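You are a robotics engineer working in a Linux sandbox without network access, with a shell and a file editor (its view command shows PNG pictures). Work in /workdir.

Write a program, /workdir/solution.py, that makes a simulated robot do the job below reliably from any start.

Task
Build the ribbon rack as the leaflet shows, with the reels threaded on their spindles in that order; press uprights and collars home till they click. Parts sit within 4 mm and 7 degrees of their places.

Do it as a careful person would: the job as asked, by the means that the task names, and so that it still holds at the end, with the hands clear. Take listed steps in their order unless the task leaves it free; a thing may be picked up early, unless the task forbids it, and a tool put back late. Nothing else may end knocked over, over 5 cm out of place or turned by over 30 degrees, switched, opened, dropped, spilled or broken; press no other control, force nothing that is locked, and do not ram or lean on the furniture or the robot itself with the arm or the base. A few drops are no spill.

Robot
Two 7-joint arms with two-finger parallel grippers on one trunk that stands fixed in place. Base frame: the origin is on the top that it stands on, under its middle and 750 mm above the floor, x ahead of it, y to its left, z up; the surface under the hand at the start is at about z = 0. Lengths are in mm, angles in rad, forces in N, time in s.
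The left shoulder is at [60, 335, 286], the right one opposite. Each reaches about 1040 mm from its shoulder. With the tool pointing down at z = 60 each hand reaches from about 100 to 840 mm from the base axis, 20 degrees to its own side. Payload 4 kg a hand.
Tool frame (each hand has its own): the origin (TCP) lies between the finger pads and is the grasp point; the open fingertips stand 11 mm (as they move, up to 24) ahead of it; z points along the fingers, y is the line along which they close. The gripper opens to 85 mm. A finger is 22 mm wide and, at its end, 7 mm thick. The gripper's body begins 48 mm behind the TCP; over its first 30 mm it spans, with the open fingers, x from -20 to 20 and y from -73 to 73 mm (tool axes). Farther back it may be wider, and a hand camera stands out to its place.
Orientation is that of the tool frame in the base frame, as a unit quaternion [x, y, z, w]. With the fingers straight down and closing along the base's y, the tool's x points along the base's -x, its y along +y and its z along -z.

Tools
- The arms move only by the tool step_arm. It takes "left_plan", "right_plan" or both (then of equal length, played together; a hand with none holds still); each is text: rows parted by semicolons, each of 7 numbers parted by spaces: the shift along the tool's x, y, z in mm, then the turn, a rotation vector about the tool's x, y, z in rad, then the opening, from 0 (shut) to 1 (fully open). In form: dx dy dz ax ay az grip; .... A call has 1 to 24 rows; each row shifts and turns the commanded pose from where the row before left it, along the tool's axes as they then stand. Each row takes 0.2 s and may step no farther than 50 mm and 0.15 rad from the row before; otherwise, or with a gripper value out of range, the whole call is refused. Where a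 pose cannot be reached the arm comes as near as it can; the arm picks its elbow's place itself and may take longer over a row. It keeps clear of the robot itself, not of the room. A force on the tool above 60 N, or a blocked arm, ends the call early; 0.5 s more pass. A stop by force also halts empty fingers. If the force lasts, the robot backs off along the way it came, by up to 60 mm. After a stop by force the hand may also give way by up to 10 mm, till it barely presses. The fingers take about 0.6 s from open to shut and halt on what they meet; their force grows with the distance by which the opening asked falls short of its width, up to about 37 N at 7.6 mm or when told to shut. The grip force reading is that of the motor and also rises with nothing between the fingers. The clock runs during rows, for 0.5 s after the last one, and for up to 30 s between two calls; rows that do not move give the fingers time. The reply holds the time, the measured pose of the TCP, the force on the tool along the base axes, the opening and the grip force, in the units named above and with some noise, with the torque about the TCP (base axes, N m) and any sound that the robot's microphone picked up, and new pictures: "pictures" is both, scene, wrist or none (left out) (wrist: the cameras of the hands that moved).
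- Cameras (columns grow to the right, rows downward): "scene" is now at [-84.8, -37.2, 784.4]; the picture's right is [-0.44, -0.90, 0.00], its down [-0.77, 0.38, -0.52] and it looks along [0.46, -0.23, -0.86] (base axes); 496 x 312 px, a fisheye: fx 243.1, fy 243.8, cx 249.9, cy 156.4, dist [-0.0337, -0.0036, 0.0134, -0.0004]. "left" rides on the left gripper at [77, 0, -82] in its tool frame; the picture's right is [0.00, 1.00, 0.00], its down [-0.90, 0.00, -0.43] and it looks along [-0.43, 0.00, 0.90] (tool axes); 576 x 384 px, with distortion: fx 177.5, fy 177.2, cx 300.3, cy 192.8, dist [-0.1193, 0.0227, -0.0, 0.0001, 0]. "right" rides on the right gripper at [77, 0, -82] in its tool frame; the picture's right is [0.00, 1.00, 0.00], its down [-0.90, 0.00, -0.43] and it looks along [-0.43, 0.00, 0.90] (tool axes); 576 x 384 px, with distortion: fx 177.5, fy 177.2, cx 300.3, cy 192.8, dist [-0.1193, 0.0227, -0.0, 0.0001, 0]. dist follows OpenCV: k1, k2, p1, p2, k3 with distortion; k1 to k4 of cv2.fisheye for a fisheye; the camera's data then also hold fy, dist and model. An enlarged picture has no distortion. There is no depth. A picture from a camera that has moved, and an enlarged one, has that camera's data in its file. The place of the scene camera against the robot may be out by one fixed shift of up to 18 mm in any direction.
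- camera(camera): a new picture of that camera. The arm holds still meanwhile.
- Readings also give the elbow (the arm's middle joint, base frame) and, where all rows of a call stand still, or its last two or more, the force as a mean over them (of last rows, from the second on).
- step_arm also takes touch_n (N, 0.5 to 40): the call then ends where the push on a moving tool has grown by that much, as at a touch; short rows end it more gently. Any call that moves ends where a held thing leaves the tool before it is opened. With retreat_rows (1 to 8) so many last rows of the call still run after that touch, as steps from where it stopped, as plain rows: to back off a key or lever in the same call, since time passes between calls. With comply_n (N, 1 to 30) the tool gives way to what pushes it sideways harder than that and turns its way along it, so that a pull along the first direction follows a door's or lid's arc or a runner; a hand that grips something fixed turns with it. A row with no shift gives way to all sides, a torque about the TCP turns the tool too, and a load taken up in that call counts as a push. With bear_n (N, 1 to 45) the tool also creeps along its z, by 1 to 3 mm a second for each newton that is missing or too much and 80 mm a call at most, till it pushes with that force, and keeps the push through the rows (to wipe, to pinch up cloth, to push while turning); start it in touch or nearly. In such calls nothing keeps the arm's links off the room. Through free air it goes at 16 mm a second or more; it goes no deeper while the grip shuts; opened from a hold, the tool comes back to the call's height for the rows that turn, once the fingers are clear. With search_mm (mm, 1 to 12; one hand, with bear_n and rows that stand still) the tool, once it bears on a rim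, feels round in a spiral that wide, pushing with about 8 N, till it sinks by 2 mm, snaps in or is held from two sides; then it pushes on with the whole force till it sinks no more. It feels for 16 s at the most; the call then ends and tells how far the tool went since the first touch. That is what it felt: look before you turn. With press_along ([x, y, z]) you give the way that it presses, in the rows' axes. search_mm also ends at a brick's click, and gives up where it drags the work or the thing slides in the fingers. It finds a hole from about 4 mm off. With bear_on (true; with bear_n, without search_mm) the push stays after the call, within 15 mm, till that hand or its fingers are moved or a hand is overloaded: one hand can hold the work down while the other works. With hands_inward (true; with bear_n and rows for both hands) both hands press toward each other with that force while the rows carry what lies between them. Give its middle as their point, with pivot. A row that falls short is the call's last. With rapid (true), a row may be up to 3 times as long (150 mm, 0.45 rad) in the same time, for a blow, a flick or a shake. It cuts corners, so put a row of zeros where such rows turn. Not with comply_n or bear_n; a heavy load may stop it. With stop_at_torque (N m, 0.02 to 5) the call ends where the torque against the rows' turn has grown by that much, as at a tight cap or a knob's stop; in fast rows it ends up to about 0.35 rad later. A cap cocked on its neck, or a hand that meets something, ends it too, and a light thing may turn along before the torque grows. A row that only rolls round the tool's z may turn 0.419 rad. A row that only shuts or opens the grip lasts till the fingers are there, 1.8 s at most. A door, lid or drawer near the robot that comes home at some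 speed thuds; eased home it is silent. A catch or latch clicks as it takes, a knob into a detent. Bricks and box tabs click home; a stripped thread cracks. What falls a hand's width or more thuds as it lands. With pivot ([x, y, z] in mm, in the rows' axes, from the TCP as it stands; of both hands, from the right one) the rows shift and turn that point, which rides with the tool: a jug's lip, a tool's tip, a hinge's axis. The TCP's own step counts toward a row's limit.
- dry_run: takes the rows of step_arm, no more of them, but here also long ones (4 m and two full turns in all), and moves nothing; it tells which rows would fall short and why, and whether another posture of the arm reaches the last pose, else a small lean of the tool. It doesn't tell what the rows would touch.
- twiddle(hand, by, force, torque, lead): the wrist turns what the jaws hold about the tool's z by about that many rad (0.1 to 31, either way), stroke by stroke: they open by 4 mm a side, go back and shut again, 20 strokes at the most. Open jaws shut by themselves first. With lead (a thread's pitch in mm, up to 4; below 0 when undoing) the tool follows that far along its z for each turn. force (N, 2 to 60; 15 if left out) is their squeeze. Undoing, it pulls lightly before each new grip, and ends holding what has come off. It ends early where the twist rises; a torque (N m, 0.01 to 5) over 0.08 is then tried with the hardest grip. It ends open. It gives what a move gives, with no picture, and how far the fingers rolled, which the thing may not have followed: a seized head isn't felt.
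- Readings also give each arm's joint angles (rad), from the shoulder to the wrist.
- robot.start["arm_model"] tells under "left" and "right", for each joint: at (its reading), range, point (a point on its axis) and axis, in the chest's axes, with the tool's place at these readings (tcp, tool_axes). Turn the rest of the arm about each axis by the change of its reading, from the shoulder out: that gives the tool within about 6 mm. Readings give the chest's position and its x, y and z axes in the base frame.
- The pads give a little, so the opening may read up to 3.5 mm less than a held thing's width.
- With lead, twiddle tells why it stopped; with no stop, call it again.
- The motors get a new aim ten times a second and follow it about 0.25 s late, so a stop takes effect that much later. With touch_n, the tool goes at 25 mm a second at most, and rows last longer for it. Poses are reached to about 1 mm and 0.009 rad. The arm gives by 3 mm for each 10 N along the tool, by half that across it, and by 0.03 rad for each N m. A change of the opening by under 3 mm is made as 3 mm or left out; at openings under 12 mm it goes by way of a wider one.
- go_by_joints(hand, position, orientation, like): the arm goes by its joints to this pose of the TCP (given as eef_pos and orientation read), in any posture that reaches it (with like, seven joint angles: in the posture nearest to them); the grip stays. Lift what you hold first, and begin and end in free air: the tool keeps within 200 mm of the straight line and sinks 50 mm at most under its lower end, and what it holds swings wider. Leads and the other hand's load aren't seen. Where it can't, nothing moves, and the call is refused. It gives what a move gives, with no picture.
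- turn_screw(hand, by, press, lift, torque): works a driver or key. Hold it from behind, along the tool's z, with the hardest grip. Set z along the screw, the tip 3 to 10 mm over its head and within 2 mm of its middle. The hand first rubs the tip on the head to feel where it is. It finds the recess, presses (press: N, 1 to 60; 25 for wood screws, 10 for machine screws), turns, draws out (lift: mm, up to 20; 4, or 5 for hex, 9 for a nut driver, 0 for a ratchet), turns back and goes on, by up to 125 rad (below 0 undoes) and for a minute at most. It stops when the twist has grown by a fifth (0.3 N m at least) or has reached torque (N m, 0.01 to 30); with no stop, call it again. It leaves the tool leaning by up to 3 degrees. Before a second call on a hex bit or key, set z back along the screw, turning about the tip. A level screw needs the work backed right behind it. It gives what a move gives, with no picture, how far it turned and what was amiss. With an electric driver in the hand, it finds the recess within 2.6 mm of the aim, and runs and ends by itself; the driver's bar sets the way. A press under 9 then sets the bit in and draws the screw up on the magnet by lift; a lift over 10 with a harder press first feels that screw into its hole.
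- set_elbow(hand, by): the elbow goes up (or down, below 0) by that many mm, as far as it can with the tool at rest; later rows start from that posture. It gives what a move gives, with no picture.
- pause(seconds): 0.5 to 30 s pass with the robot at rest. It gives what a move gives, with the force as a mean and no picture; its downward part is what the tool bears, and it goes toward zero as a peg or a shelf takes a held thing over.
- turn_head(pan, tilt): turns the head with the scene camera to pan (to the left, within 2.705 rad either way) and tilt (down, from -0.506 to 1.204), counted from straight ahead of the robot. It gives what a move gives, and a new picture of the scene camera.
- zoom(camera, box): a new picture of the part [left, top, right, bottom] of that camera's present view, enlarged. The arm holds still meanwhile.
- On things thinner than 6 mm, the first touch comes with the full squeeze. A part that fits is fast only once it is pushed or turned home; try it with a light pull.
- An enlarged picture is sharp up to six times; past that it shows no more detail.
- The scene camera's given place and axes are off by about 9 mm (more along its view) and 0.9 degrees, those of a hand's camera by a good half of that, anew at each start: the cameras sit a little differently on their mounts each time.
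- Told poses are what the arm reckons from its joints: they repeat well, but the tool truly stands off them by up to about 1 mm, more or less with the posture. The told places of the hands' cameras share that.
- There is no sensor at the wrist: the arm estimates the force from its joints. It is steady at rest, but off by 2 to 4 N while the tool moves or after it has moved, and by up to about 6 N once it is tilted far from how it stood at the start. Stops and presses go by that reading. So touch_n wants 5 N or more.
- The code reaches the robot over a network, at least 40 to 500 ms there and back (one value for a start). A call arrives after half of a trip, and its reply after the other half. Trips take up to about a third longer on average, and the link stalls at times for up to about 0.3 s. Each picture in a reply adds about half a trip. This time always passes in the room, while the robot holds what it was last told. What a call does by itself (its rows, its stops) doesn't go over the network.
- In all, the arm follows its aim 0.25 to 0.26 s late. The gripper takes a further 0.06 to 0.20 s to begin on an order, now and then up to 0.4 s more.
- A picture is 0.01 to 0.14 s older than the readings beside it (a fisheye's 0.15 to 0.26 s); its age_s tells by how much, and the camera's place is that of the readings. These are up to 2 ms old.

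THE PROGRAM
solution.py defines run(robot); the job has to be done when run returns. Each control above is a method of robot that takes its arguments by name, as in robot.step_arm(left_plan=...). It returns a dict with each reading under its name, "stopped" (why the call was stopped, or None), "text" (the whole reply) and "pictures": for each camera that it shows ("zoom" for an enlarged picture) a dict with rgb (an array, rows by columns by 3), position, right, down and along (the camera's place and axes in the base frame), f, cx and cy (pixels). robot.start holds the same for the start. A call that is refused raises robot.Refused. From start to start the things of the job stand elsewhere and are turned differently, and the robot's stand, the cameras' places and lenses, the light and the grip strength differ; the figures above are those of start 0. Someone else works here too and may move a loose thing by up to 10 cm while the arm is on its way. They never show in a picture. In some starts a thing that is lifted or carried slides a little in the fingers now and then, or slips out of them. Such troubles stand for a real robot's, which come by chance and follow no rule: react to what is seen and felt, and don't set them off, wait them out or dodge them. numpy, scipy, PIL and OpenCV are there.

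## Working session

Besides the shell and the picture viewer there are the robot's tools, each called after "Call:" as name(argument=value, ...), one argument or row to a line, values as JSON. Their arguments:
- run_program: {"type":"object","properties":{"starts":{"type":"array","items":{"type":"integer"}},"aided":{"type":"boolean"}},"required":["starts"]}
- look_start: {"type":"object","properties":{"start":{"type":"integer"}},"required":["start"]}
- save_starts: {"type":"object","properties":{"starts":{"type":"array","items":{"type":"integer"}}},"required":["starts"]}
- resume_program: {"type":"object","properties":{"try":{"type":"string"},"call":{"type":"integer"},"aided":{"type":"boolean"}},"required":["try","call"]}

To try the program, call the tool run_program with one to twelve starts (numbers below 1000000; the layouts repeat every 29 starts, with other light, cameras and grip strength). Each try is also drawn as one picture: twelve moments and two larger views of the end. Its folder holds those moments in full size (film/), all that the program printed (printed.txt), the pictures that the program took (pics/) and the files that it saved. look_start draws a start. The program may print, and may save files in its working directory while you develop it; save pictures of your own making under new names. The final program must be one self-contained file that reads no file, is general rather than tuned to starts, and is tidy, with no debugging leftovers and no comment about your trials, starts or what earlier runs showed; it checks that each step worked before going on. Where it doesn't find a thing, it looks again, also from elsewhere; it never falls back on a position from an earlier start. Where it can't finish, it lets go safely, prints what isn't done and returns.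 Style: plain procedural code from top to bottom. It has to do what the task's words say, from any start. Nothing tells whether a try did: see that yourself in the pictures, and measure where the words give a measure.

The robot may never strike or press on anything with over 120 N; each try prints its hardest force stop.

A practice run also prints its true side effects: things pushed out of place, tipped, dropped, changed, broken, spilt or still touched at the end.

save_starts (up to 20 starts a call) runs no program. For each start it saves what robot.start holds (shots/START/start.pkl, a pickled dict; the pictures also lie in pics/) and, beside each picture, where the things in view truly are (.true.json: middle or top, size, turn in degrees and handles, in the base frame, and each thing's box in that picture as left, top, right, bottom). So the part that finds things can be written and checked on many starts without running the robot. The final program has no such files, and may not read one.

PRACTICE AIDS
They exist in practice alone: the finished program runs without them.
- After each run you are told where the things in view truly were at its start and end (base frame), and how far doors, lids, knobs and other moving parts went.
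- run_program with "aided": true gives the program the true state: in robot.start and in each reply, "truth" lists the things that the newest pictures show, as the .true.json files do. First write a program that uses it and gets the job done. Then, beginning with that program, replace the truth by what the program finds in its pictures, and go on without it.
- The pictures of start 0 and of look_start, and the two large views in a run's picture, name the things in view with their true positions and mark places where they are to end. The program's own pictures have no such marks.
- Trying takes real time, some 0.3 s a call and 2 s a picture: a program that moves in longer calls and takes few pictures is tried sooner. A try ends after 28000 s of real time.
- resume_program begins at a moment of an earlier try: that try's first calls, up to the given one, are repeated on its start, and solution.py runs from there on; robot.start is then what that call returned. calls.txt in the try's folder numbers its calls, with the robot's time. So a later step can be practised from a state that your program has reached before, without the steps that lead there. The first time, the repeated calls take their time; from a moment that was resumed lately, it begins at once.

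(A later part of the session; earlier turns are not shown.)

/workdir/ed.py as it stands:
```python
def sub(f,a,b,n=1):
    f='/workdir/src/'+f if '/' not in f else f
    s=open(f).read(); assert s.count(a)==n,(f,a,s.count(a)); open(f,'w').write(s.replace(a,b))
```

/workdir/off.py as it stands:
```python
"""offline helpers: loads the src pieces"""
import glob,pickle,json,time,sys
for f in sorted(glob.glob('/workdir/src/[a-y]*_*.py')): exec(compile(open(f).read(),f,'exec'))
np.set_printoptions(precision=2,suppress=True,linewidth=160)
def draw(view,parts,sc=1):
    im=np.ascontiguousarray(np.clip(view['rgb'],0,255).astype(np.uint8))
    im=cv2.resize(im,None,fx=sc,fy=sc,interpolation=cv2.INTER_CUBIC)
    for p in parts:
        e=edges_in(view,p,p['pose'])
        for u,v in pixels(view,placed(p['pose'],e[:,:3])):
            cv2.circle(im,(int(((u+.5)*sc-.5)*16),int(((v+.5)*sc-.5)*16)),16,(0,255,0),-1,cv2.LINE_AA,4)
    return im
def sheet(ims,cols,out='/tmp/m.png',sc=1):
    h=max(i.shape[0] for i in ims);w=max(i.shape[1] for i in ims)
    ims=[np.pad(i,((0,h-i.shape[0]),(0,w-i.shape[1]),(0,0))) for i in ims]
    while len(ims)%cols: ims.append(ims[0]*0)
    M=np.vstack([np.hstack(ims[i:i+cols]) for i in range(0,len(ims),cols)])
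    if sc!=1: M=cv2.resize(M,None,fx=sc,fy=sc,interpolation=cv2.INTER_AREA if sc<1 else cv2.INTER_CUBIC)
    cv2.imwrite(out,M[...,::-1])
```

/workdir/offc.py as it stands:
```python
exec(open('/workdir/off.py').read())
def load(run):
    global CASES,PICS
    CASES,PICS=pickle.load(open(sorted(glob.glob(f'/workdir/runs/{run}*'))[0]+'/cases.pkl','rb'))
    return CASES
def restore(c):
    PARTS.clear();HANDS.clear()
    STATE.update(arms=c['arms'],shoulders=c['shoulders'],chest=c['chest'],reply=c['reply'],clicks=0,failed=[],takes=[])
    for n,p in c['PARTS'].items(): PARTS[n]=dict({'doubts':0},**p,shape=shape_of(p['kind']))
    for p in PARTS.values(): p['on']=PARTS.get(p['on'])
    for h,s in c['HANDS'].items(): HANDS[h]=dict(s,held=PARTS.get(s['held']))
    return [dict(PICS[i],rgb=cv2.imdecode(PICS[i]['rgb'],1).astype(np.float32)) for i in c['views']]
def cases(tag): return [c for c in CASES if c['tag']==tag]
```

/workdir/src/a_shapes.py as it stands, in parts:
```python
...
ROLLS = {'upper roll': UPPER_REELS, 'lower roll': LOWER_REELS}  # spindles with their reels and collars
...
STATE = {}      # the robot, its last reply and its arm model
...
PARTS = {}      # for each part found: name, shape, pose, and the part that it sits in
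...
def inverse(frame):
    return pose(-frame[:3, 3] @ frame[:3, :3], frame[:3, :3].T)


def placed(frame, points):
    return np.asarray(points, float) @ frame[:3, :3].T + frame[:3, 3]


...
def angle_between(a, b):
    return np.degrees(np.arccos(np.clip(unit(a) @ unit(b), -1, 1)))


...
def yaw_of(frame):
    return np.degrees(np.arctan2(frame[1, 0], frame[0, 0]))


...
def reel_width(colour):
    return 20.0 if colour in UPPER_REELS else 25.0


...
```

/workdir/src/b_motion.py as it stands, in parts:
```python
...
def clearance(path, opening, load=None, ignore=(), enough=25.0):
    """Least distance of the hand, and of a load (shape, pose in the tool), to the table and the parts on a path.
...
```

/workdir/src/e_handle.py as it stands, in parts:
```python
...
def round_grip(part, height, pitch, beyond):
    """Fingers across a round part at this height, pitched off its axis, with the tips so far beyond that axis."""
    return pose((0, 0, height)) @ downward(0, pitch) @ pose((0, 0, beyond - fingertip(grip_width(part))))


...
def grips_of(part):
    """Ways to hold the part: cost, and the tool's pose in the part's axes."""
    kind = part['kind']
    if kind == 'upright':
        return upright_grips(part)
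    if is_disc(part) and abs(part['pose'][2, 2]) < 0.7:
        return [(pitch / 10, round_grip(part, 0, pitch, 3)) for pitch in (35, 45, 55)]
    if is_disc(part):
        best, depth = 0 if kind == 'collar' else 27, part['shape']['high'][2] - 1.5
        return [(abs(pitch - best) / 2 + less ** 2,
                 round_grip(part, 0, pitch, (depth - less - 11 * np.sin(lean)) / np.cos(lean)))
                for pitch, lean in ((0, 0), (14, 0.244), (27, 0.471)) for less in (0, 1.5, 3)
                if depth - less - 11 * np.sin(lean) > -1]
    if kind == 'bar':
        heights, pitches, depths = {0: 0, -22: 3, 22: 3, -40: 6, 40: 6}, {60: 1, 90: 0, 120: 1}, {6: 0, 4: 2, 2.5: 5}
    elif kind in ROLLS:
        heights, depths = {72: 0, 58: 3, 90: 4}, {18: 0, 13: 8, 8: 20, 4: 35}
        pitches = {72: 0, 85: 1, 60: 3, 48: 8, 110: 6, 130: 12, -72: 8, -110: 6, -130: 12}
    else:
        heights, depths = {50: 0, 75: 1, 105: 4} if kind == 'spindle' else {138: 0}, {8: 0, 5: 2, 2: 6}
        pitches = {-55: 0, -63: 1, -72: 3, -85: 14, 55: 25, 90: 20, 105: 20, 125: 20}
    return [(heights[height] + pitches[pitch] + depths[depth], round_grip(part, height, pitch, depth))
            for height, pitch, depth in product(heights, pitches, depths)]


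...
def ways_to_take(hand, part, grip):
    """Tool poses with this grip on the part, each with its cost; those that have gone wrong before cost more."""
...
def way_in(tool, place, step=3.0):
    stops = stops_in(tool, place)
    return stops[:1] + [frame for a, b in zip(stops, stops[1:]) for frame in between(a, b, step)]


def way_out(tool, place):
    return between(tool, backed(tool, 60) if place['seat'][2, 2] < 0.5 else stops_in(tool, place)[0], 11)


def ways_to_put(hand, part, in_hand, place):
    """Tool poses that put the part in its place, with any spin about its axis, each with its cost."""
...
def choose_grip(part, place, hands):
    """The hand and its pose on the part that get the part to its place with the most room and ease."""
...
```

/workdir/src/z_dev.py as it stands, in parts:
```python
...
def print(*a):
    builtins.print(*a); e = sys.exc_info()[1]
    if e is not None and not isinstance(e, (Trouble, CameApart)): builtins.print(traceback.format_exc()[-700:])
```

View /tmp/m.png

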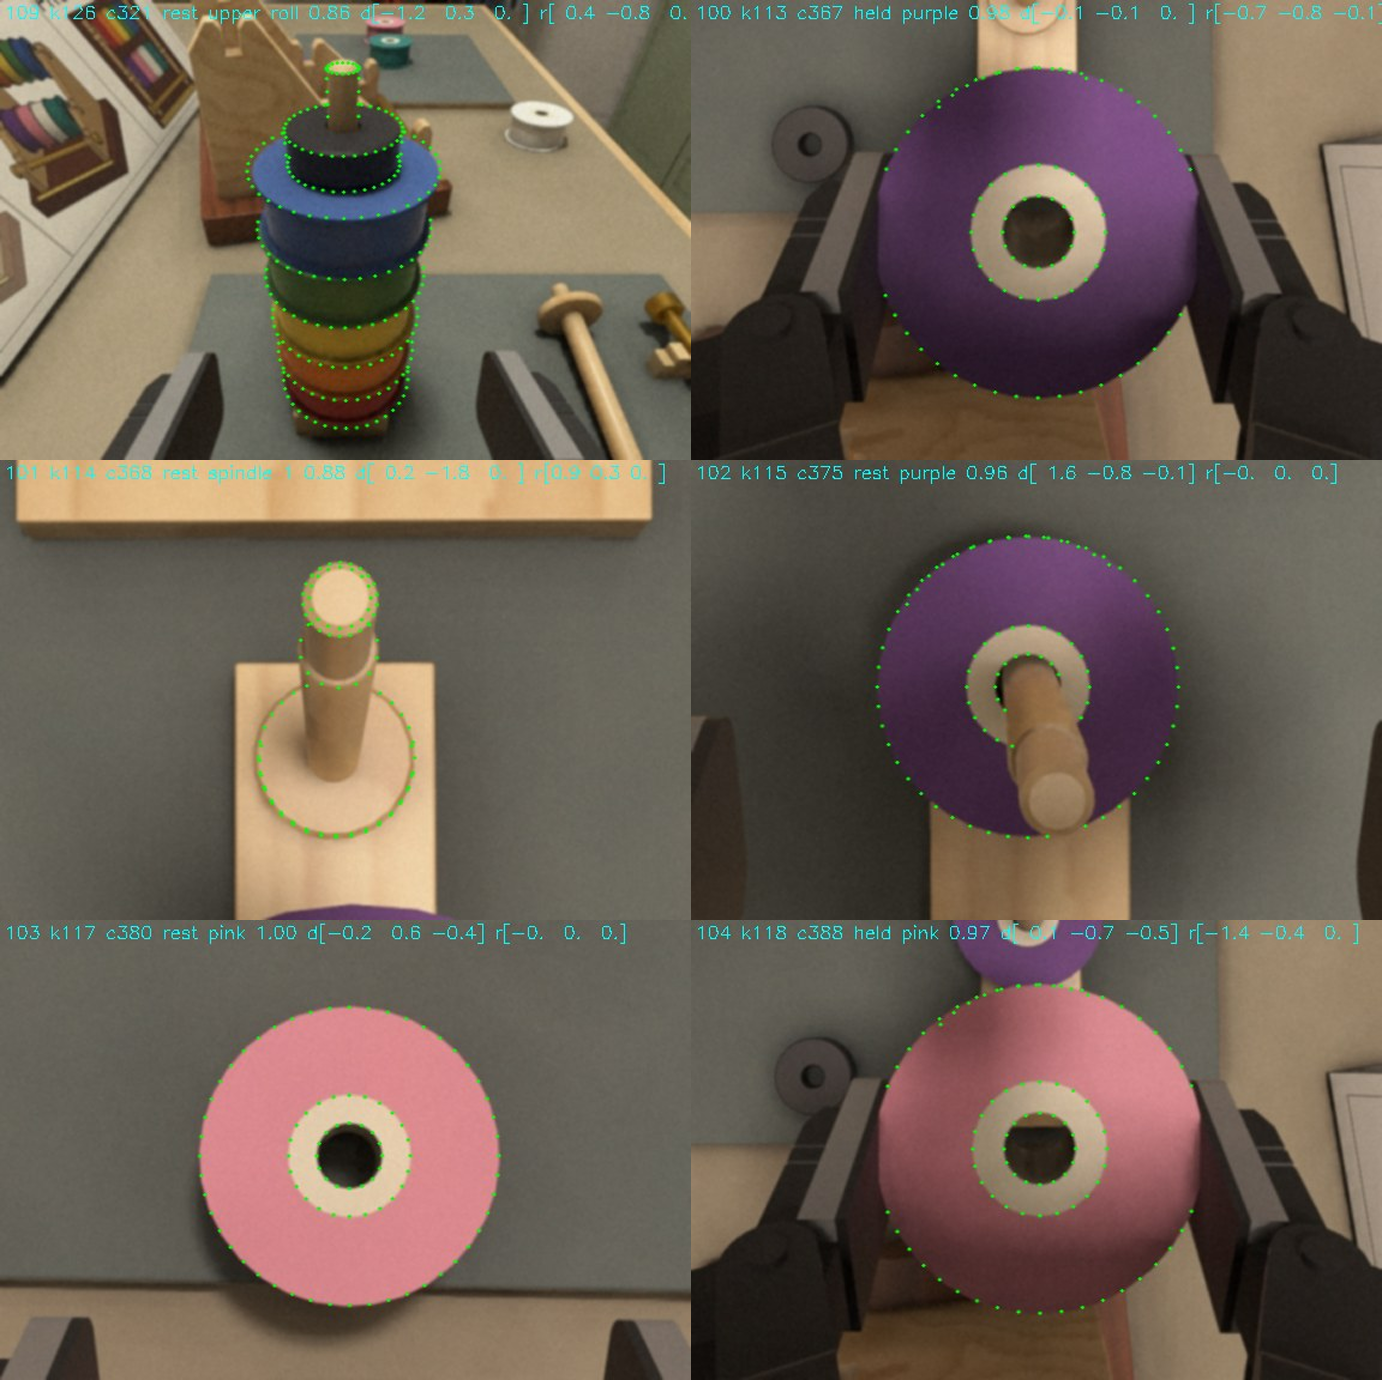

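```bash
cd /workdir; for r in 031_start116 026_start43 022_start7 020_start9; do echo == $r; n=$(grep -n -i "pop" runs/$r/log.txt | head -1 | cut -d: -f1); tail -n +$n runs/$r/log.txt | grep " stock " | tail -1 | cut -c1-700; done; echo; grep -A2 "TEST DROP.*roll" runs/0[23]*/log.txt | sed 's/ q\[[^]]*\]//; s/ e\[[^]]*\]//; s/runs.//; s/.log.txt//' | grep -v '^--' | cut -c1-170; cat devdrop.py
```

```text
== 031_start116
[2265 t4901.9] stock 676 LOST ['spindle 2', 'red', 'orange', 'blue', 'collar 1'] {'bar': ([651.0, -310.0, 26.0], 87), 'white': ([665.0, 15.0, 13.0], 0), 'pink': ([541.0, 296.0, 20.0], 0), 'teal': ([541.0, 210.0, 20.0], 0), 'purple': ([422.0, 124.0, 20.0], 0), 'collar 2': ([610.0, -402.0, 12.0], 0), 'green': ([441.0, -283.0, 26.0], 22), 'yellow': ([443.0, -150.0, 24.0], 35), 'spindle 1': ([644.0, -312.0, 24.0], 99)}
== 026_start43
== 022_start7
[382 t731.6] stock 183 LOST ['upper roll'] {'bar': ([651.0, -360.0, 24.0], 90), 'purple': ([431.0, 74.0, 20.0], 0), 'white': ([678.0, -178.0, 13.0], 0), 'pink': ([547.0, 258.0, 20.0], 0), 'teal': ([612.0, 152.0, 20.0], 0), 'spindle 1': ([602.0, -416.0, 19.0], 95), 'collar 2': ([705.0, -409.0, 5.0], 0)}
== 020_start9
[797 t1772.9] stock 256 LOST ['lower roll'] {'upper roll': ([463.0, -118.0, 119.0], 90), 'bar': ([679.0, -464.0, 12.0], 92)}

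021_start0:[331 t698.1] TEST DROP upper roll 0.3216951884699787 [ 468.5 -242.4  211.2]
021_start0-  332 step_arm right 3r  t699.9 p[469.0, -244.6, 209.6] F[-1.6, -0.2, 0.1] w68.9 heard: thud
021_start0-  333 step_arm right 3r  t701.9 p[469.0, -244.6, 209.6] F[-1.7, -0.1, 0.1] w0.0 
021_start0:[533 t1092.7] TEST DROP lower roll 0.3028624970202518 [ 481.9 -215.2  176.2]
021_start0-  534 step_arm left 3r  t1094.2 p[480.8, -212.7, 175.8] F[2.9, -0.6, 2.1] w68.9 heard: thud, thud
021_start0-  535 step_arm left 3r  t1096.2 p[480.8, -212.7, 175.6] F[3.0, -0.5, 2.1] w0.0 
021_start1:[308 t577.7] TEST DROP upper roll 0.19632112619841907 [ 479.6 -277.1  192.5]
021_start1-  309 step_arm right 3r  t579.1 p[479.8, -279.0, 190.4] F[-3.2, 0.1, 0.1] w68.5 
021_start1-  310 step_arm right 3r  t580.7 p[479.8, -279.0, 190.4] F[-3.4, 0.1, -0.1] w0.0 
021_start1:[483 t903.2] TEST DROP lower roll 0.15737257233111568 [ 479.2 -260.9  139.2]
021_start1-  484 step_arm right 3r  t904.6 p[481.2, -266.3, 155.7] F[-1.7, 0.9, -2.4] w68.5 
021_start1-  485 step_arm right 3r  t906.4 p[481.2, -266.3, 155.6] F[-1.8, 1.0, -2.4] w0.0 
021_start10:[344 t760.8] TEST DROP upper roll 0.1762375300255331 [ 480.4 -276.2  192. ]
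021_start10-  345 step_arm right 3r  t762.6 p[481.0, -277.6, 190.0] F[0.7, 2.4, 0.4] w67.9 heard: thud, thud
021_start10-  346 step_arm right 3r  t764.7 p[481.0, -277.6, 190.0] F[0.9, 2.3, 0.4] w0.0 
021_start10:[553 t1243.2] TEST DROP lower roll 0.12175515404787797 [ 484.8 -268.3  188.3]
021_start10-  554 step_arm left 3r  t1244.9 p[487.6, -260.3, 179.4] F[0.1, -1.6, 0.6] w68.9 heard: thud
021_start10-  555 step_arm left 3r  t1247.0 p[488.8, -261.3, 182.6] F[0.0, 0.3, 4.8] w7.7 
021_start3:[410 t753.1] TEST DROP upper roll 0.8336350715676921 [ 568.1 -136.9  183.6]
021_start3-  411 step_arm right 3r  t754.6 p[569.5, -137.6, 185.2] F[1.1, 0.5, 0.2] w68.3 heard: thud
021_start3-  412 step_arm right 3r  t756.4 p[569.5, -137.6, 185.1] F[1.1, 0.5, 0.0] w0.0 
021_start3:[599 t1078.9] TEST DROP lower roll 0.6725522232015696 [ 553.2 -111.1  200.1]
021_start3-  600 step_arm right 3r  t1080.3 p[555.1, -111.3, 201.7] F[0.5, 0.1, 0.4] w68.3 
021_start3-  601 step_arm right 3r  t1081.8 p[555.3, -111.7, 202.3] F[0.8, 0.3, 3.4] w49.0 
021_start4:[300 t568.0] TEST DROP upper roll 0.29997707859975264 [ 479.3 -258.4  212.6]
021_start4-  301 step_arm right 3r  t569.6 p[479.2, -260.0, 210.7] F[-2.5, -1.8, 2.2] w68.2 heard: thud
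021_start4-  302 step_arm right 3r  t571.4 p[479.1, -260.0, 210.6] F[-2.5, -1.7, 2.2] w0.0 
021_start4:[501 t946.0] TEST DROP lower roll 0.14847534428641637 [ 486.9 -263.9  166. ]
021_start4-  502 step_arm left 3r  t947.4 p[489.0, -254.2, 155.7] F[-2.9, -2.3, 3.4] w68.2 heard: thud
021_start4-  503 step_arm left 3r  t949.2 p[489.1, -254.2, 155.6] F[-2.9, -2.4, 3.5] w0.0 
021_start8:[383 t860.3] TEST DROP upper roll 0.16762018969500175 [ 480.4 -275.4  186.6]
021_start8-  384 step_arm right 3r  t862.0 p[481.0, -277.1, 184.5] F[2.0, 0.8, -0.1] w68.0 heard: thud
021_start8-  385 step_arm right 3r  t864.3 p[481.1, -277.2, 184.4] F[1.8, 0.7, -0.2] w0.0 
021_start8:[616 t1339.3] TEST DROP lower roll 0.2998889715254557 [ 489.3 -232.   201.4]
021_start8-  617 step_arm right 3r  t1341.2 p[490.4, -234.3, 200.8] F[1.7, 0.7, -0.1] w68.4 heard: thud
021_start8-  618 step_arm right 3r  t1343.4 p[490.4, -234.3, 200.7] F[1.9, 0.8, -0.2] w0.0 
027_start3:[586 t1040.8] TEST DROP lower roll 0.25962063234564237 [ 483.1 -258.5  202.5]
027_start3-  587 step_arm right 3r  t1042.2 p[484.1, -260.4, 201.0] F[0.5, -0.1, 1.9] w68.7 heard: thud
027_start3-  588 step_arm right 3r  t1043.5 p[484.1, -260.4, 201.0] F[0.5, -0.1, 2.0] w49.6 
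027_start43:[696 t1276.8] TEST DROP lower roll 0.15292779921645366 [ 484.6 -253.   153.2]
027_start43-  697 step_arm left 3r  t1278.2 p[487.0, -247.7, 154.3] F[-1.6, 3.8, -1.2] w67.7 heard: thud
027_start43-  698 step_arm left 3r  t1279.5 p[487.0, -247.6, 154.2] F[-1.5, 3.8, -1.2] w49.6 
027_start7:[746 t1457.1] TEST DROP lower roll 0.2602038443683482 [ 480.  -284.1  136.9]
027_start7-  747 step_arm right 3r  t1458.6 p[479.3, -285.9, 154.3] F[0.9, -2.4, -1.6] w68.8 
027_start7-  748 step_arm right 3r  t1460.3 p[479.3, -285.9, 154.3] F[0.9, -2.5, -1.5] w49.6 
027_start9:[374 t801.3] TEST DROP upper roll 0.7378637567953046 [ 466.7 -162.8  210.3]
027_start9-  375 step_arm right 3r  t803.0 p[466.6, -165.4, 212.8] F[-0.1, 1.2, -0.8] w68.1 heard: thud
027_start9-  376 step_arm right 3r  t804.5 p[466.6, -165.4, 212.7] F[0.0, 1.2, -0.9] w49.9 
028_start12:[749 t1375.3] TEST DROP lower roll 0.8320330464792624 [481.8 -89.5 172.4]
028_start12-  750 step_arm left 3r  t1376.7 p[482.2, -91.0, 175.0] F[0.9, 0.0, 1.2] w68.3 heard: thud
028_start12-  751 step_arm left 3r  t1378.3 p[482.2, -91.1, 174.9] F[0.9, 0.0, 1.2] w49.6 
028_start13:[377 t694.9] TEST DROP upper roll 0.3382705794780213 [ 478.2 -243.   211. ]
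028_start13-  378 step_arm right 3r  t697.1 p[479.3, -244.5, 209.6] F[-1.0, 4.2, 0.4] w68.0 heard: thud
028_start13-  379 step_arm right 3r  t698.6 p[479.3, -244.6, 209.5] F[-1.0, 4.2, 0.4] w50.0 
028_start16:[626 t1116.0] TEST DROP lower roll 0.24619892890980086 [ 483.4 -219.5  167.3]
028_start16-  627 step_arm left 3r  t1117.3 p[492.9, -224.0, 179.6] F[0.5, -2.3, 0.6] w67.8 heard: thud
028_start16-  628 step_arm left 3r  t1118.7 p[492.9, -224.0, 179.5] F[0.4, -2.3, 0.7] w49.9 
028_start2:[600 t1218.3] TEST DROP lower roll 0.9868221166705908 [506.8 -54.9 140.9]
028_start2-  601 step_arm left 3r  t1219.9 p[511.2, -54.2, 145.7] F[1.4, -1.4, -2.2] w67.9 
028_start2-  602 step_arm left 3r  t1221.6 p[511.2, -54.2, 145.6] F[1.3, -1.5, -2.3] w49.9 
028_start25:[499 t932.6] TEST DROP upper roll 0.3241760465456711 [ 478.2 -259.7  211.3]
028_start25-  500 step_arm right 3r  t934.0 p[478.2, -261.9, 209.8] F[-3.1, 2.1, 0.4] w68.8 heard: thud
028_start25-  501 step_arm right 3r  t935.3 p[478.2, -261.9, 209.8] F[-3.1, 2.1, 0.4] w49.5 
028_start25:[768 t1402.3] TEST DROP lower roll 0.17927250473018608 [ 485.3 -254.5  176.2]
028_start25-  769 step_arm left 3r  t1403.9 p[485.4, -252.7, 174.8] F[2.9, -1.4, -2.4] w68.8 
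028_start25-  770 step_arm left 3r  t1405.3 p[485.4, -252.7, 174.8] F[2.9, -1.4, -2.4] w49.5 
028_start5:[512 t1128.3] TEST DROP upper roll 0.1621921852220282 [ 480.  -277.1  173.7]
028_start5-  513 step_arm right 3r  t1129.9 p[480.3, -278.8, 171.7] F[0.4, -3.3, 0.0] w68.0 
028_start5-  514 step_arm right 3r  t1131.7 p[480.3, -278.8, 171.6] F[0.4, -3.2, 0.0] w49.9 
028_start5:[810 t1708.4] TEST DROP lower roll 0.21475866677424463 [ 483.3 -241.1  190.5]
028_start5-  811 step_arm left 3r  t1710.0 p[487.9, -233.3, 208.2] F[0.9, 1.1, -0.4] w68.4 heard: thud
028_start5-  812 step_arm left 3r  t1711.6 p[487.9, -233.3, 208.2] F[0.9, 1.1, -0.4] w49.5 
029_start13:[308 t579.7] TEST DROP upper roll 0.3382705794780213 [ 481.1 -261.7  236.8]
029_start13-  309 step_arm right 3r  t581.4 p[481.0, -263.5, 235.5] F[-0.8, 3.1, -0.1] w68.8 heard: thud, thud
029_start13-  310 step_arm right 3r  t582.8 p[481.0, -263.5, 235.5] F[-0.8, 3.1, -0.1] w49.6 
029_start13:[603 t1150.0] TEST DROP lower roll 0.3433231006553984 [ 503.3 -222.9  208.4]
029_start13-  604 step_arm left 3r  t1151.4 p[492.0, -224.5, 204.9] F[1.3, -0.6, 1.5] w68.0 heard: thud, thud
029_start13-  605 step_arm left 3r  t1152.8 p[492.0, -224.5, 204.8] F[1.4, -0.5, 1.3] w50.0 
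029_start18:[436 t899.6] TEST DROP upper roll 0.4204164610857536 [ 514.3 -223.9  211.4]
029_start18-  437 step_arm right 3r  t901.2 p[516.3, -225.8, 210.2] F[0.6, 0.7, -1.9] w67.9 heard: thud
029_start18-  438 step_arm right 3r  t903.0 p[516.3, -225.8, 210.2] F[0.6, 0.7, -1.8] w49.9 
029_start2:[682 t1380.2] TEST DROP lower roll 0.9868221166705908 [505.9 -55.  140.6]
029_start2-  683 step_arm left 3r  t1381.7 p[507.0, -56.7, 142.3] F[0.8, -0.6, -1.6] w67.6 
029_start2-  684 step_arm left 3r  t1383.3 p[507.0, -56.6, 142.2] F[0.7, -0.7, -1.7] w49.6 
029_start23:[516 t1123.9] TEST DROP upper roll 0.2173622549880564 [ 485.5 -253.2  211.9]
029_start23-  517 step_arm right 3r  t1125.5 p[484.9, -255.3, 210.6] F[-0.8, -2.0, -1.8] w68.5 heard: thud, thud
029_start23-  518 step_arm right 3r  t1127.4 p[484.9, -255.3, 210.5] F[-0.8, -2.1, -1.8] w49.1 
029_start23:[765 t1665.2] TEST DROP lower roll 0.38114526648396974 [ 471.  -203.7  214.5]
029_start23-  766 step_arm left 3r  t1667.0 p[467.4, -209.3, 229.3] F[-1.7, 2.4, -2.5] w68.5 heard: thud
029_start23-  767 step_arm left 3r  t1668.7 p[467.4, -209.4, 229.2] F[-1.8, 2.4, -2.5] w49.1 
029_start6:[642 t1298.2] TEST DROP lower roll 0.1725476885665733 [ 483.2 -362.5  151.7]
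029_start6-  643 step_arm right 3r  t1299.7 p[482.9, -364.4, 150.1] F[-0.9, 2.2, -1.2] w68.8 
029_start6-  644 step_arm right 3r  t1301.5 p[482.9, -364.3, 150.1] F[-1.0, 2.0, -1.0] w51.1 
030_start20:[339 t667.8] TEST DROP upper roll 0.40400536731504777 [ 468.7 -221.2  211.1]
030_start20-  340 step_arm right 3r  t669.3 p[469.2, -224.1, 210.5] F[2.9, -2.3, 0.4] w67.9 heard: thud
030_start20-  341 step_arm right 3r  t670.9 p[469.2, -224.1, 210.5] F[2.9, -2.3, 0.4] w49.9 
030_start20:[553 t1065.9] TEST DROP lower roll 0.32622248431497036 [ 491.3 -216.7  176.5]
030_start20-  554 step_arm left 3r  t1067.3 p[493.3, -211.1, 178.9] F[0.5, -2.7, 3.1] w67.9 heard: thud
030_start20-  555 step_arm left 3r  t1068.8 p[493.3, -211.1, 178.8] F[0.6, -2.8, 2.9] w49.9 
030_start26:[613 t1401.6] TEST DROP lower roll 0.5519943785853513 [ 521.6 -203.8  196.5]
030_start26-  614 step_arm left 3r  t1403.3 p[509.7, -201.8, 203.6] F[-1.8, 4.4, -0.5] w68.0 heard: thud
030_start26-  615 step_arm left 3r  t1405.0 p[509.7, -201.8, 203.5] F[-1.8, 4.3, -0.5] w50.0 
030_start7:[864 t1666.5] TEST DROP lower roll 0.8871937766517056 [493.  -98.2 156.8]
030_start7-  865 step_arm right 3r  t1668.0 p[499.8, -82.8, 164.2] F[-1.1, 0.2, 0.4] w68.5 heard: thud
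030_start7-  866 step_arm right 3r  t1669.8 p[499.8, -82.8, 164.1] F[-1.1, 0.1, 0.3] w49.6 
def dev(robot):
    rng = np.random.default_rng(int(abs(robot.start['left_eef_pos'][0]) * 10) + SEED)
    for name, p in CHANCE.items():
        f = rng.choice([rng.uniform(0.1, 0.4), rng.uniform(0.1, 1.0), rng.uniform(0.8, 1.0)])
        if rng.uniform() < p: DROPS[name] = f
    _run(robot)
SEED = 3
CHANCE = {'upright 1': 0.25, 'upright 2': 0.25, 'upper roll': 0.4, 'lower roll': 0.4, 'bar': 0.3, 'spindle 1': 0.3, 'spindle 2': 0.3, 'collar 1': 0.3, 'collar 2': 0.3, **{c: 0.13 for c in UPPER_REELS + LOWER_REELS}}
```

View /workdir/runs/031_start116/film/04_853s.png

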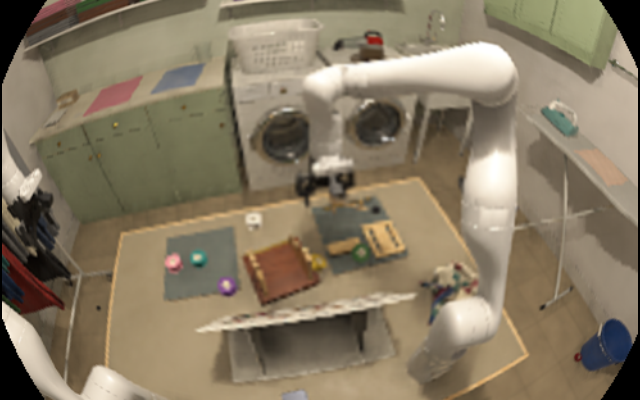

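```bash
cd /workdir; cp -r src src_032a; python3 - <<'E'
exec(open('/tmp/e3.py').read())
sub('e_handle.py',"""        heights, depths = {72: 0, 58: 3, 90: 4}, {18: 0, 13: 8, 8: 20, 4: 35}
        pitches = {72: 0, 85: 1, 60: 3, 48: 8, 110: 6, 130: 12, -72: 8, -110: 6, -130: 12}
""","""        heights, depths = {117: 0, 72: 30, 58: 33, 90: 34}, {18: 0, 13: 8, 8: 20, 4: 35}
        pitches = {72: 0, 85: 1, 60: 1, 48: 8, 110: 6, 130: 12, -60: 8, -72: 8, -85: 8, -110: 6, -130: 12}
""")
E
cat > t42.py <<'E'
exec(open('offc.py').read())
import sys
runs=sorted(glob.glob('runs/031*/cases.pkl')+glob.glob('runs/026*/cases.pkl'))[int(sys.argv[1])::2]
for f in runs:
    CASES,PICS=pickle.load(open(f,'rb')); out=[]
    for c in cases('grip'):
        if c['name'] not in ROLLS: continue
        restore(c); part=PARTS[c['name']]; place=dict(c['place'],on=PARTS[c['place']['on']]); t=time.process_time()
        try:
            h,g=choose_grip(part,place,('right','left'))
            put=ways_to_put(h,part,inverse(g),place)[0]
            room=clearance(way_in(put[1],place,12),54,None,[part['name']],20)
            out.append(f"{c['name'][:5]} {h} p{round(angle_between(g[:3,2],-Z))*int(np.sign(g[2,0]))} z{g[2,3]:.0f} room{room:.1f} {time.process_time()-t:.0f}s")
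        except NoWay: out.append(c['name']+' noway')
    print(f[5:-10],round(yaw_of(PARTS['rack']['pose'])) if out else '',out,flush=True)
E
python3 t42.py 0 > /tmp/a0 & python3 t42.py 1 > /tmp/a1; wait; cat /tmp/a0 /tmp/a1; grep -n "def reel_seat" -B4 -A6 src/a_shapes.py;  grep -n "def downward" -A5 src/a_shapes.py
```

```text
026_start34 96 ['upper right p72 z118 room6.6 1s', 'lower left p72 z121 room1.4 17s', 'lower right p110 z113 room4.3 6s']
026_start41 94 ['upper right p72 z118 room6.6 1s', 'lower right p85 z118 room3.6 7s']
026_start43 88 ['upper right p72 z118 room6.6 1s']
026_start45 91 ['upper right p72 z118 room6.6 1s', 'lower left p-60 z73 room3.9 18s']
026_start47 -174 ['upper right p72 z118 room6.6 1s', 'lower right p85 z118 room4.5 4s']
026_start53 -95 ['upper right p72 z118 room6.6 1s', 'lower right p85 z118 room4.8 5s']
031_start116 103 ['upper right p72 z118 room6.6 1s']
031_start121 95 ['upper right p72 z118 room6.6 1s', 'lower left p72 z121 room1.4 18s']
031_start126 85 ['upper right p72 z118 room6.6 1s', 'lower left p48 z66 room7.2 24s']
031_start130 87 ['upper right p72 z118 room6.6 1s', 'lower left p60 z73 room4.3 19s']
031_start133 87 ['upper right p72 z118 room6.6 1s', 'lower left p60 z75 room4.8 17s']
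031_start137 84 ['upper right p72 z118 room6.6 1s', 'lower left p72 z121 room1.4 20s']
026_start36 84 ['upper right p72 z118 room6.6 1s', 'lower right p85 z118 room4.8 4s']
026_start42 91 ['upper right p72 z118 room6.6 1s', 'lower left p72 z121 room1.4 15s']
026_start44 98 ['upper right p72 z118 room6.6 1s', 'lower left p85 z118 room4.8 7s']
026_start46 87 ['upper right p72 z118 room6.6 1s', 'lower left p60 z75 room4.5 19s']
026_start48 99 ['upper right p72 z118 room6.6 1s', 'lower left p85 z118 room4.6 6s']
026_start66 -169 ['upper right p72 z118 room6.6 1s', 'lower right p85 z118 room4.2 5s']
031_start119 176 ['upper right p72 z118 room6.6 1s', 'lower right p85 z118 room4.5 5s']
031_start124  []
031_start128 93 ['upper right p72 z118 room6.6 1s', 'lower right p85 z118 room4.8 5s']
031_start132 91 ['upper right p72 z118 room6.6 1s', 'lower left p-60 z73 room4.7 20s']
031_start135 100 ['upper right p72 z118 room6.6 1s', 'lower left p85 z118 room4.8 9s']
031_start138 86 ['upper right p72 z118 room6.6 1s', 'lower left p60 z75 room5.6 20s']
196-def reel_width(colour):
197-    return 20.0 if colour in UPPER_REELS else 25.0
198-
199-
200:def reel_seat(colour):
201-    """Where a reel belongs along its spindle."""
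202-    reels = UPPER_REELS if colour in UPPER_REELS else LOWER_REELS
203-    return pose((0, 0, FLANGE_HIGH + (reels.index(colour) + 0.5) * reel_width(colour)))
204-
205-
206-def upright_seats():
125:def downward(yaw, pitch=0):
126-    """Fingers down; at yaw 0 the camera is on the robot's side, and pitch swings the fingers towards it."""
127-    return spun(Z, yaw) @ spun(Y, 180 + pitch)
128-
129-
130-# ---------------------------------------------------------------- shapes
```

```bash
cd /workdir; cat > t43.py <<'E'
exec(open('offc.py').read())
import sys
for run in sys.argv[1:]:
    load(run); c=[c for c in cases('grip') if c['name']=='lower roll'][0]
    restore(c); part=PARTS[c['name']]; place=dict(c['place'],on=PARTS[c['place']['on']]); print(run,PARTS['rack']['pose'][:2,3],yaw_of(PARTS['rack']['pose']))
    for height,pitch,depth in product((112,117),(48,60,72,85,100,-60,-72,-85),(18,13)):
        g=round_grip(part,height,pitch,depth); row=[]
        for hand in ('right','left'):
            tk=ways_to_take(hand,part,g); pt=ways_to_put(hand,part,inverse(g),place)
            if pt:
                tool=pt[0][1]; room=clearance(way_in(tool,place,12),54,None,[part['name']],20); r2=clearance([tool] + way_out(tool, place)[::2], 59, None, [part['name']], 7)
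                st=np.linalg.norm(placed(tool, (0, 0, -309)) - STATE['shoulders'][hand])
            row.append(f"{hand} take {tk[0][0] if tk else -1:.0f} put "+(f"{pt[0][0]:.0f} room {room:.1f} {r2:.1f} st {st:.0f}" if pt else '-'))
        print(height,pitch,depth,row)
E
python3 t43.py 031_start130 > /tmp/a0 & python3 t43.py 031_start126 > /tmp/a1; wait; cat /tmp/a0 /tmp/a1
```

```text
031_start130 [482.16 -31.32] 87.46732146195275
112 48 18 ['right take 3 put -', 'left take 3 put -']
112 48 13 ['right take 3 put -', 'left take 3 put -']
112 60 18 ['right take 4 put -', 'left take 4 put -']
112 60 13 ['right take 4 put -', 'left take 4 put -']
112 72 18 ['right take 4 put -', 'left take 4 put -']
112 72 13 ['right take 4 put -', 'left take 4 put -']
112 85 18 ['right take 5 put -', 'left take 5 put -']
112 85 13 ['right take 5 put 27 room 3.9 2.6 st 698', 'left take 5 put 22 room 3.9 2.6 st 671']
112 100 18 ['right take -1 put 12 room 4.6 6.8 st 689', 'left take -1 put -']
112 100 13 ['right take -1 put 5 room 5.7 5.9 st 673', 'left take -1 put -']
112 -60 18 ['right take 4 put -', 'left take 4 put -']
112 -60 13 ['right take 4 put -', 'left take 4 put -']
112 -72 18 ['right take 4 put -', 'left take 5 put -']
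112 -72 13 ['right take 4 put -', 'left take 5 put -']
112 -85 18 ['right take 5 put -', 'left take 22 put -']
112 -85 13 ['right take 5 put 27 room 3.9 2.6 st 698', 'left take 19 put 22 room 3.9 2.6 st 671']
117 48 18 ['right take 3 put -', 'left take 3 put -']
117 48 13 ['right take 3 put -', 'left take 3 put -']
117 60 18 ['right take 4 put -', 'left take 4 put -']
117 60 13 ['right take 4 put -', 'left take 4 put -']
117 72 18 ['right take 4 put -', 'left take 4 put -']
117 72 13 ['right take 4 put -', 'left take 4 put -']
117 85 18 ['right take 5 put -', 'left take 5 put -']
117 85 13 ['right take 5 put 24 room 4.3 3.0 st 701', 'left take 5 put 18 room 4.3 3.0 st 669']
117 100 18 ['right take -1 put 25 room 2.4 2.4 st 673', 'left take -1 put -']
117 100 13 ['right take -1 put 12 room 4.3 4.1 st 676', 'left take -1 put -']
117 -60 18 ['right take 4 put -', 'left take 4 put -']
117 -60 13 ['right take 4 put -', 'left take 4 put -']
117 -72 18 ['right take 4 put -', 'left take 5 put -']
117 -72 13 ['right take 4 put -', 'left take 5 put -']
117 -85 18 ['right take 5 put -', 'left take 20 put -']
117 -85 13 ['right take 5 put 22 room 4.1 3.3 st 701', 'left take 19 put 17 room 4.1 3.3 st 669']
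031_start126 [530.6  -56.44] 85.38708929757598
112 48 18 ['right take 3 put -', 'left take 3 put -']
112 48 13 ['right take 3 put -', 'left take 3 put -']
112 60 18 ['right take 4 put -', 'left take 4 put -']
112 60 13 ['right take 4 put -', 'left take 4 put -']
112 72 18 ['right take 5 put -', 'left take 4 put -']
112 72 13 ['right take 5 put -', 'left take 4 put -']
112 85 18 ['right take 5 put -', 'left take 5 put -']
112 85 13 ['right take 5 put -', 'left take 5 put -']
112 100 18 ['right take -1 put 38 room 2.6 1.6 st 701', 'left take -1 put -']
112 100 13 ['right take -1 put 14 room 4.9 5.1 st 703', 'left take -1 put -']
112 -60 18 ['right take 4 put -', 'left take 4 put -']
112 -60 13 ['right take 4 put -', 'left take 4 put -']
112 -72 18 ['right take 4 put -', 'left take 5 put -']
112 -72 13 ['right take 4 put -', 'left take 5 put -']
112 -85 18 ['right take 5 put -', 'left take 12 put -']
112 -85 13 ['right take 5 put -', 'left take 12 put -']
117 48 18 ['right take 3 put -', 'left take 3 put -']
117 48 13 ['right take 3 put -', 'left take 3 put -']
117 60 18 ['right take 4 put -', 'left take 4 put -']
117 60 13 ['right take 4 put -', 'left take 4 put -']
117 72 18 ['right take 5 put -', 'left take 4 put -']
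117 72 13 ['right take 5 put -', 'left take 4 put -']
117 85 18 ['right take 5 put -', 'left take 5 put -']
117 85 13 ['right take 5 put -', 'left take 5 put -']
117 100 18 ['right take -1 put 38 room 2.4 1.6 st 703', 'left take -1 put -']
117 100 13 ['right take -1 put 18 room 4.3 4.1 st 705', 'left take -1 put -']
117 -60 18 ['right take 4 put -', 'left take 4 put -']
117 -60 13 ['right take 4 put -', 'left take 4 put -']
117 -72 18 ['right take 4 put -', 'left take 5 put -']
117 -72 13 ['right take 4 put -', 'left take 5 put -']
117 -85 18 ['right take 5 put -', 'left take 12 put -']
117 -85 13 ['right take 5 put -', 'left take 12 put -']
```

```bash
cd /workdir; python3 - <<'E'
exec(open('/tmp/e3.py').read())
sub('e_handle.py',"""    elif kind in ROLLS:
        heights, depths = {117: 0, 72: 30, 58: 33, 90: 34}, {18: 0, 13: 8, 8: 20, 4: 35}
""","""    elif kind in ROLLS:     # best by an end reel alone, so that the fingers put no strain on the collar
        heights, depths = {117: 0, 6 + reel_width(ROLLS[kind][0]): 12, 72: 30, 58: 33, 90: 34}, {18: 0, 13: 4, 8: 20, 4: 35}
""")
E
python3 t42.py 0 > /tmp/a0 & python3 t42.py 1 > /tmp/a1; wait; cat /tmp/a0 /tmp/a1; python3 mk.py dev.py
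```

```text
026_start34 96 ['upper right p72 z118 room6.6 1s', 'lower left p72 z121 room1.4 18s', 'lower left p85 z118 room3.9 8s']
026_start41 94 ['upper right p72 z118 room6.6 1s', 'lower right p85 z118 room3.6 6s']
026_start43 88 ['upper right p72 z118 room6.6 1s']
026_start45 91 ['upper right p72 z118 room6.6 0s', 'lower left p-60 z75 room5.8 18s']
026_start47 -174 ['upper right p72 z118 room6.6 1s', 'lower right p85 z118 room4.5 5s']
026_start53 -95 ['upper right p72 z118 room6.6 1s', 'lower right p85 z118 room4.8 5s']
031_start116 103 ['upper right p72 z118 room6.6 0s']
031_start121 95 ['upper right p72 z118 room6.6 0s', 'lower left p72 z121 room1.4 18s']
031_start126 85 ['upper right p72 z118 room6.6 1s', 'lower left p48 z66 room7.2 23s']
031_start130 87 ['upper right p72 z118 room6.6 1s', 'lower left p60 z75 room6.1 18s']
031_start133 87 ['upper right p72 z118 room6.6 0s', 'lower left p60 z75 room4.8 18s']
031_start137 84 ['upper right p72 z118 room6.6 1s', 'lower left p60 z61 room5.7 22s']
026_start36 84 ['upper right p72 z118 room6.6 1s', 'lower right p85 z118 room4.1 4s']
026_start42 91 ['upper right p72 z118 room6.6 1s', 'lower left p72 z121 room1.4 18s']
026_start44 98 ['upper right p72 z118 room6.6 1s', 'lower left p85 z118 room4.8 9s']
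026_start46 87 ['upper right p72 z118 room6.6 1s', 'lower left p60 z75 room4.5 19s']
026_start48 99 ['upper right p72 z118 room6.6 1s', 'lower left p85 z118 room4.6 6s']
026_start66 -169 ['upper right p72 z118 room6.6 1s', 'lower right p85 z118 room4.2 4s']
031_start119 176 ['upper right p72 z118 room6.6 1s', 'lower right p85 z118 room4.5 4s']
031_start124  []
031_start128 93 ['upper right p72 z118 room6.6 1s', 'lower right p85 z118 room4.8 5s']
031_start132 91 ['upper right p72 z118 room6.6 0s', 'lower left p-60 z75 room6.4 20s']
031_start135 100 ['upper right p72 z118 room6.6 1s', 'lower left p85 z118 room4.8 10s']
031_start138 86 ['upper right p72 z118 room6.6 1s', 'lower left p60 z75 room5.6 19s']
2443 lines ['a_shapes.py', 'b_motion.py', 'c_vision.py', 'd_look.py', 'da_survey.py', 'db_search.py', 'e_handle.py', 'f_steps.py', 'g_main.py', 'z_dev.py']
```

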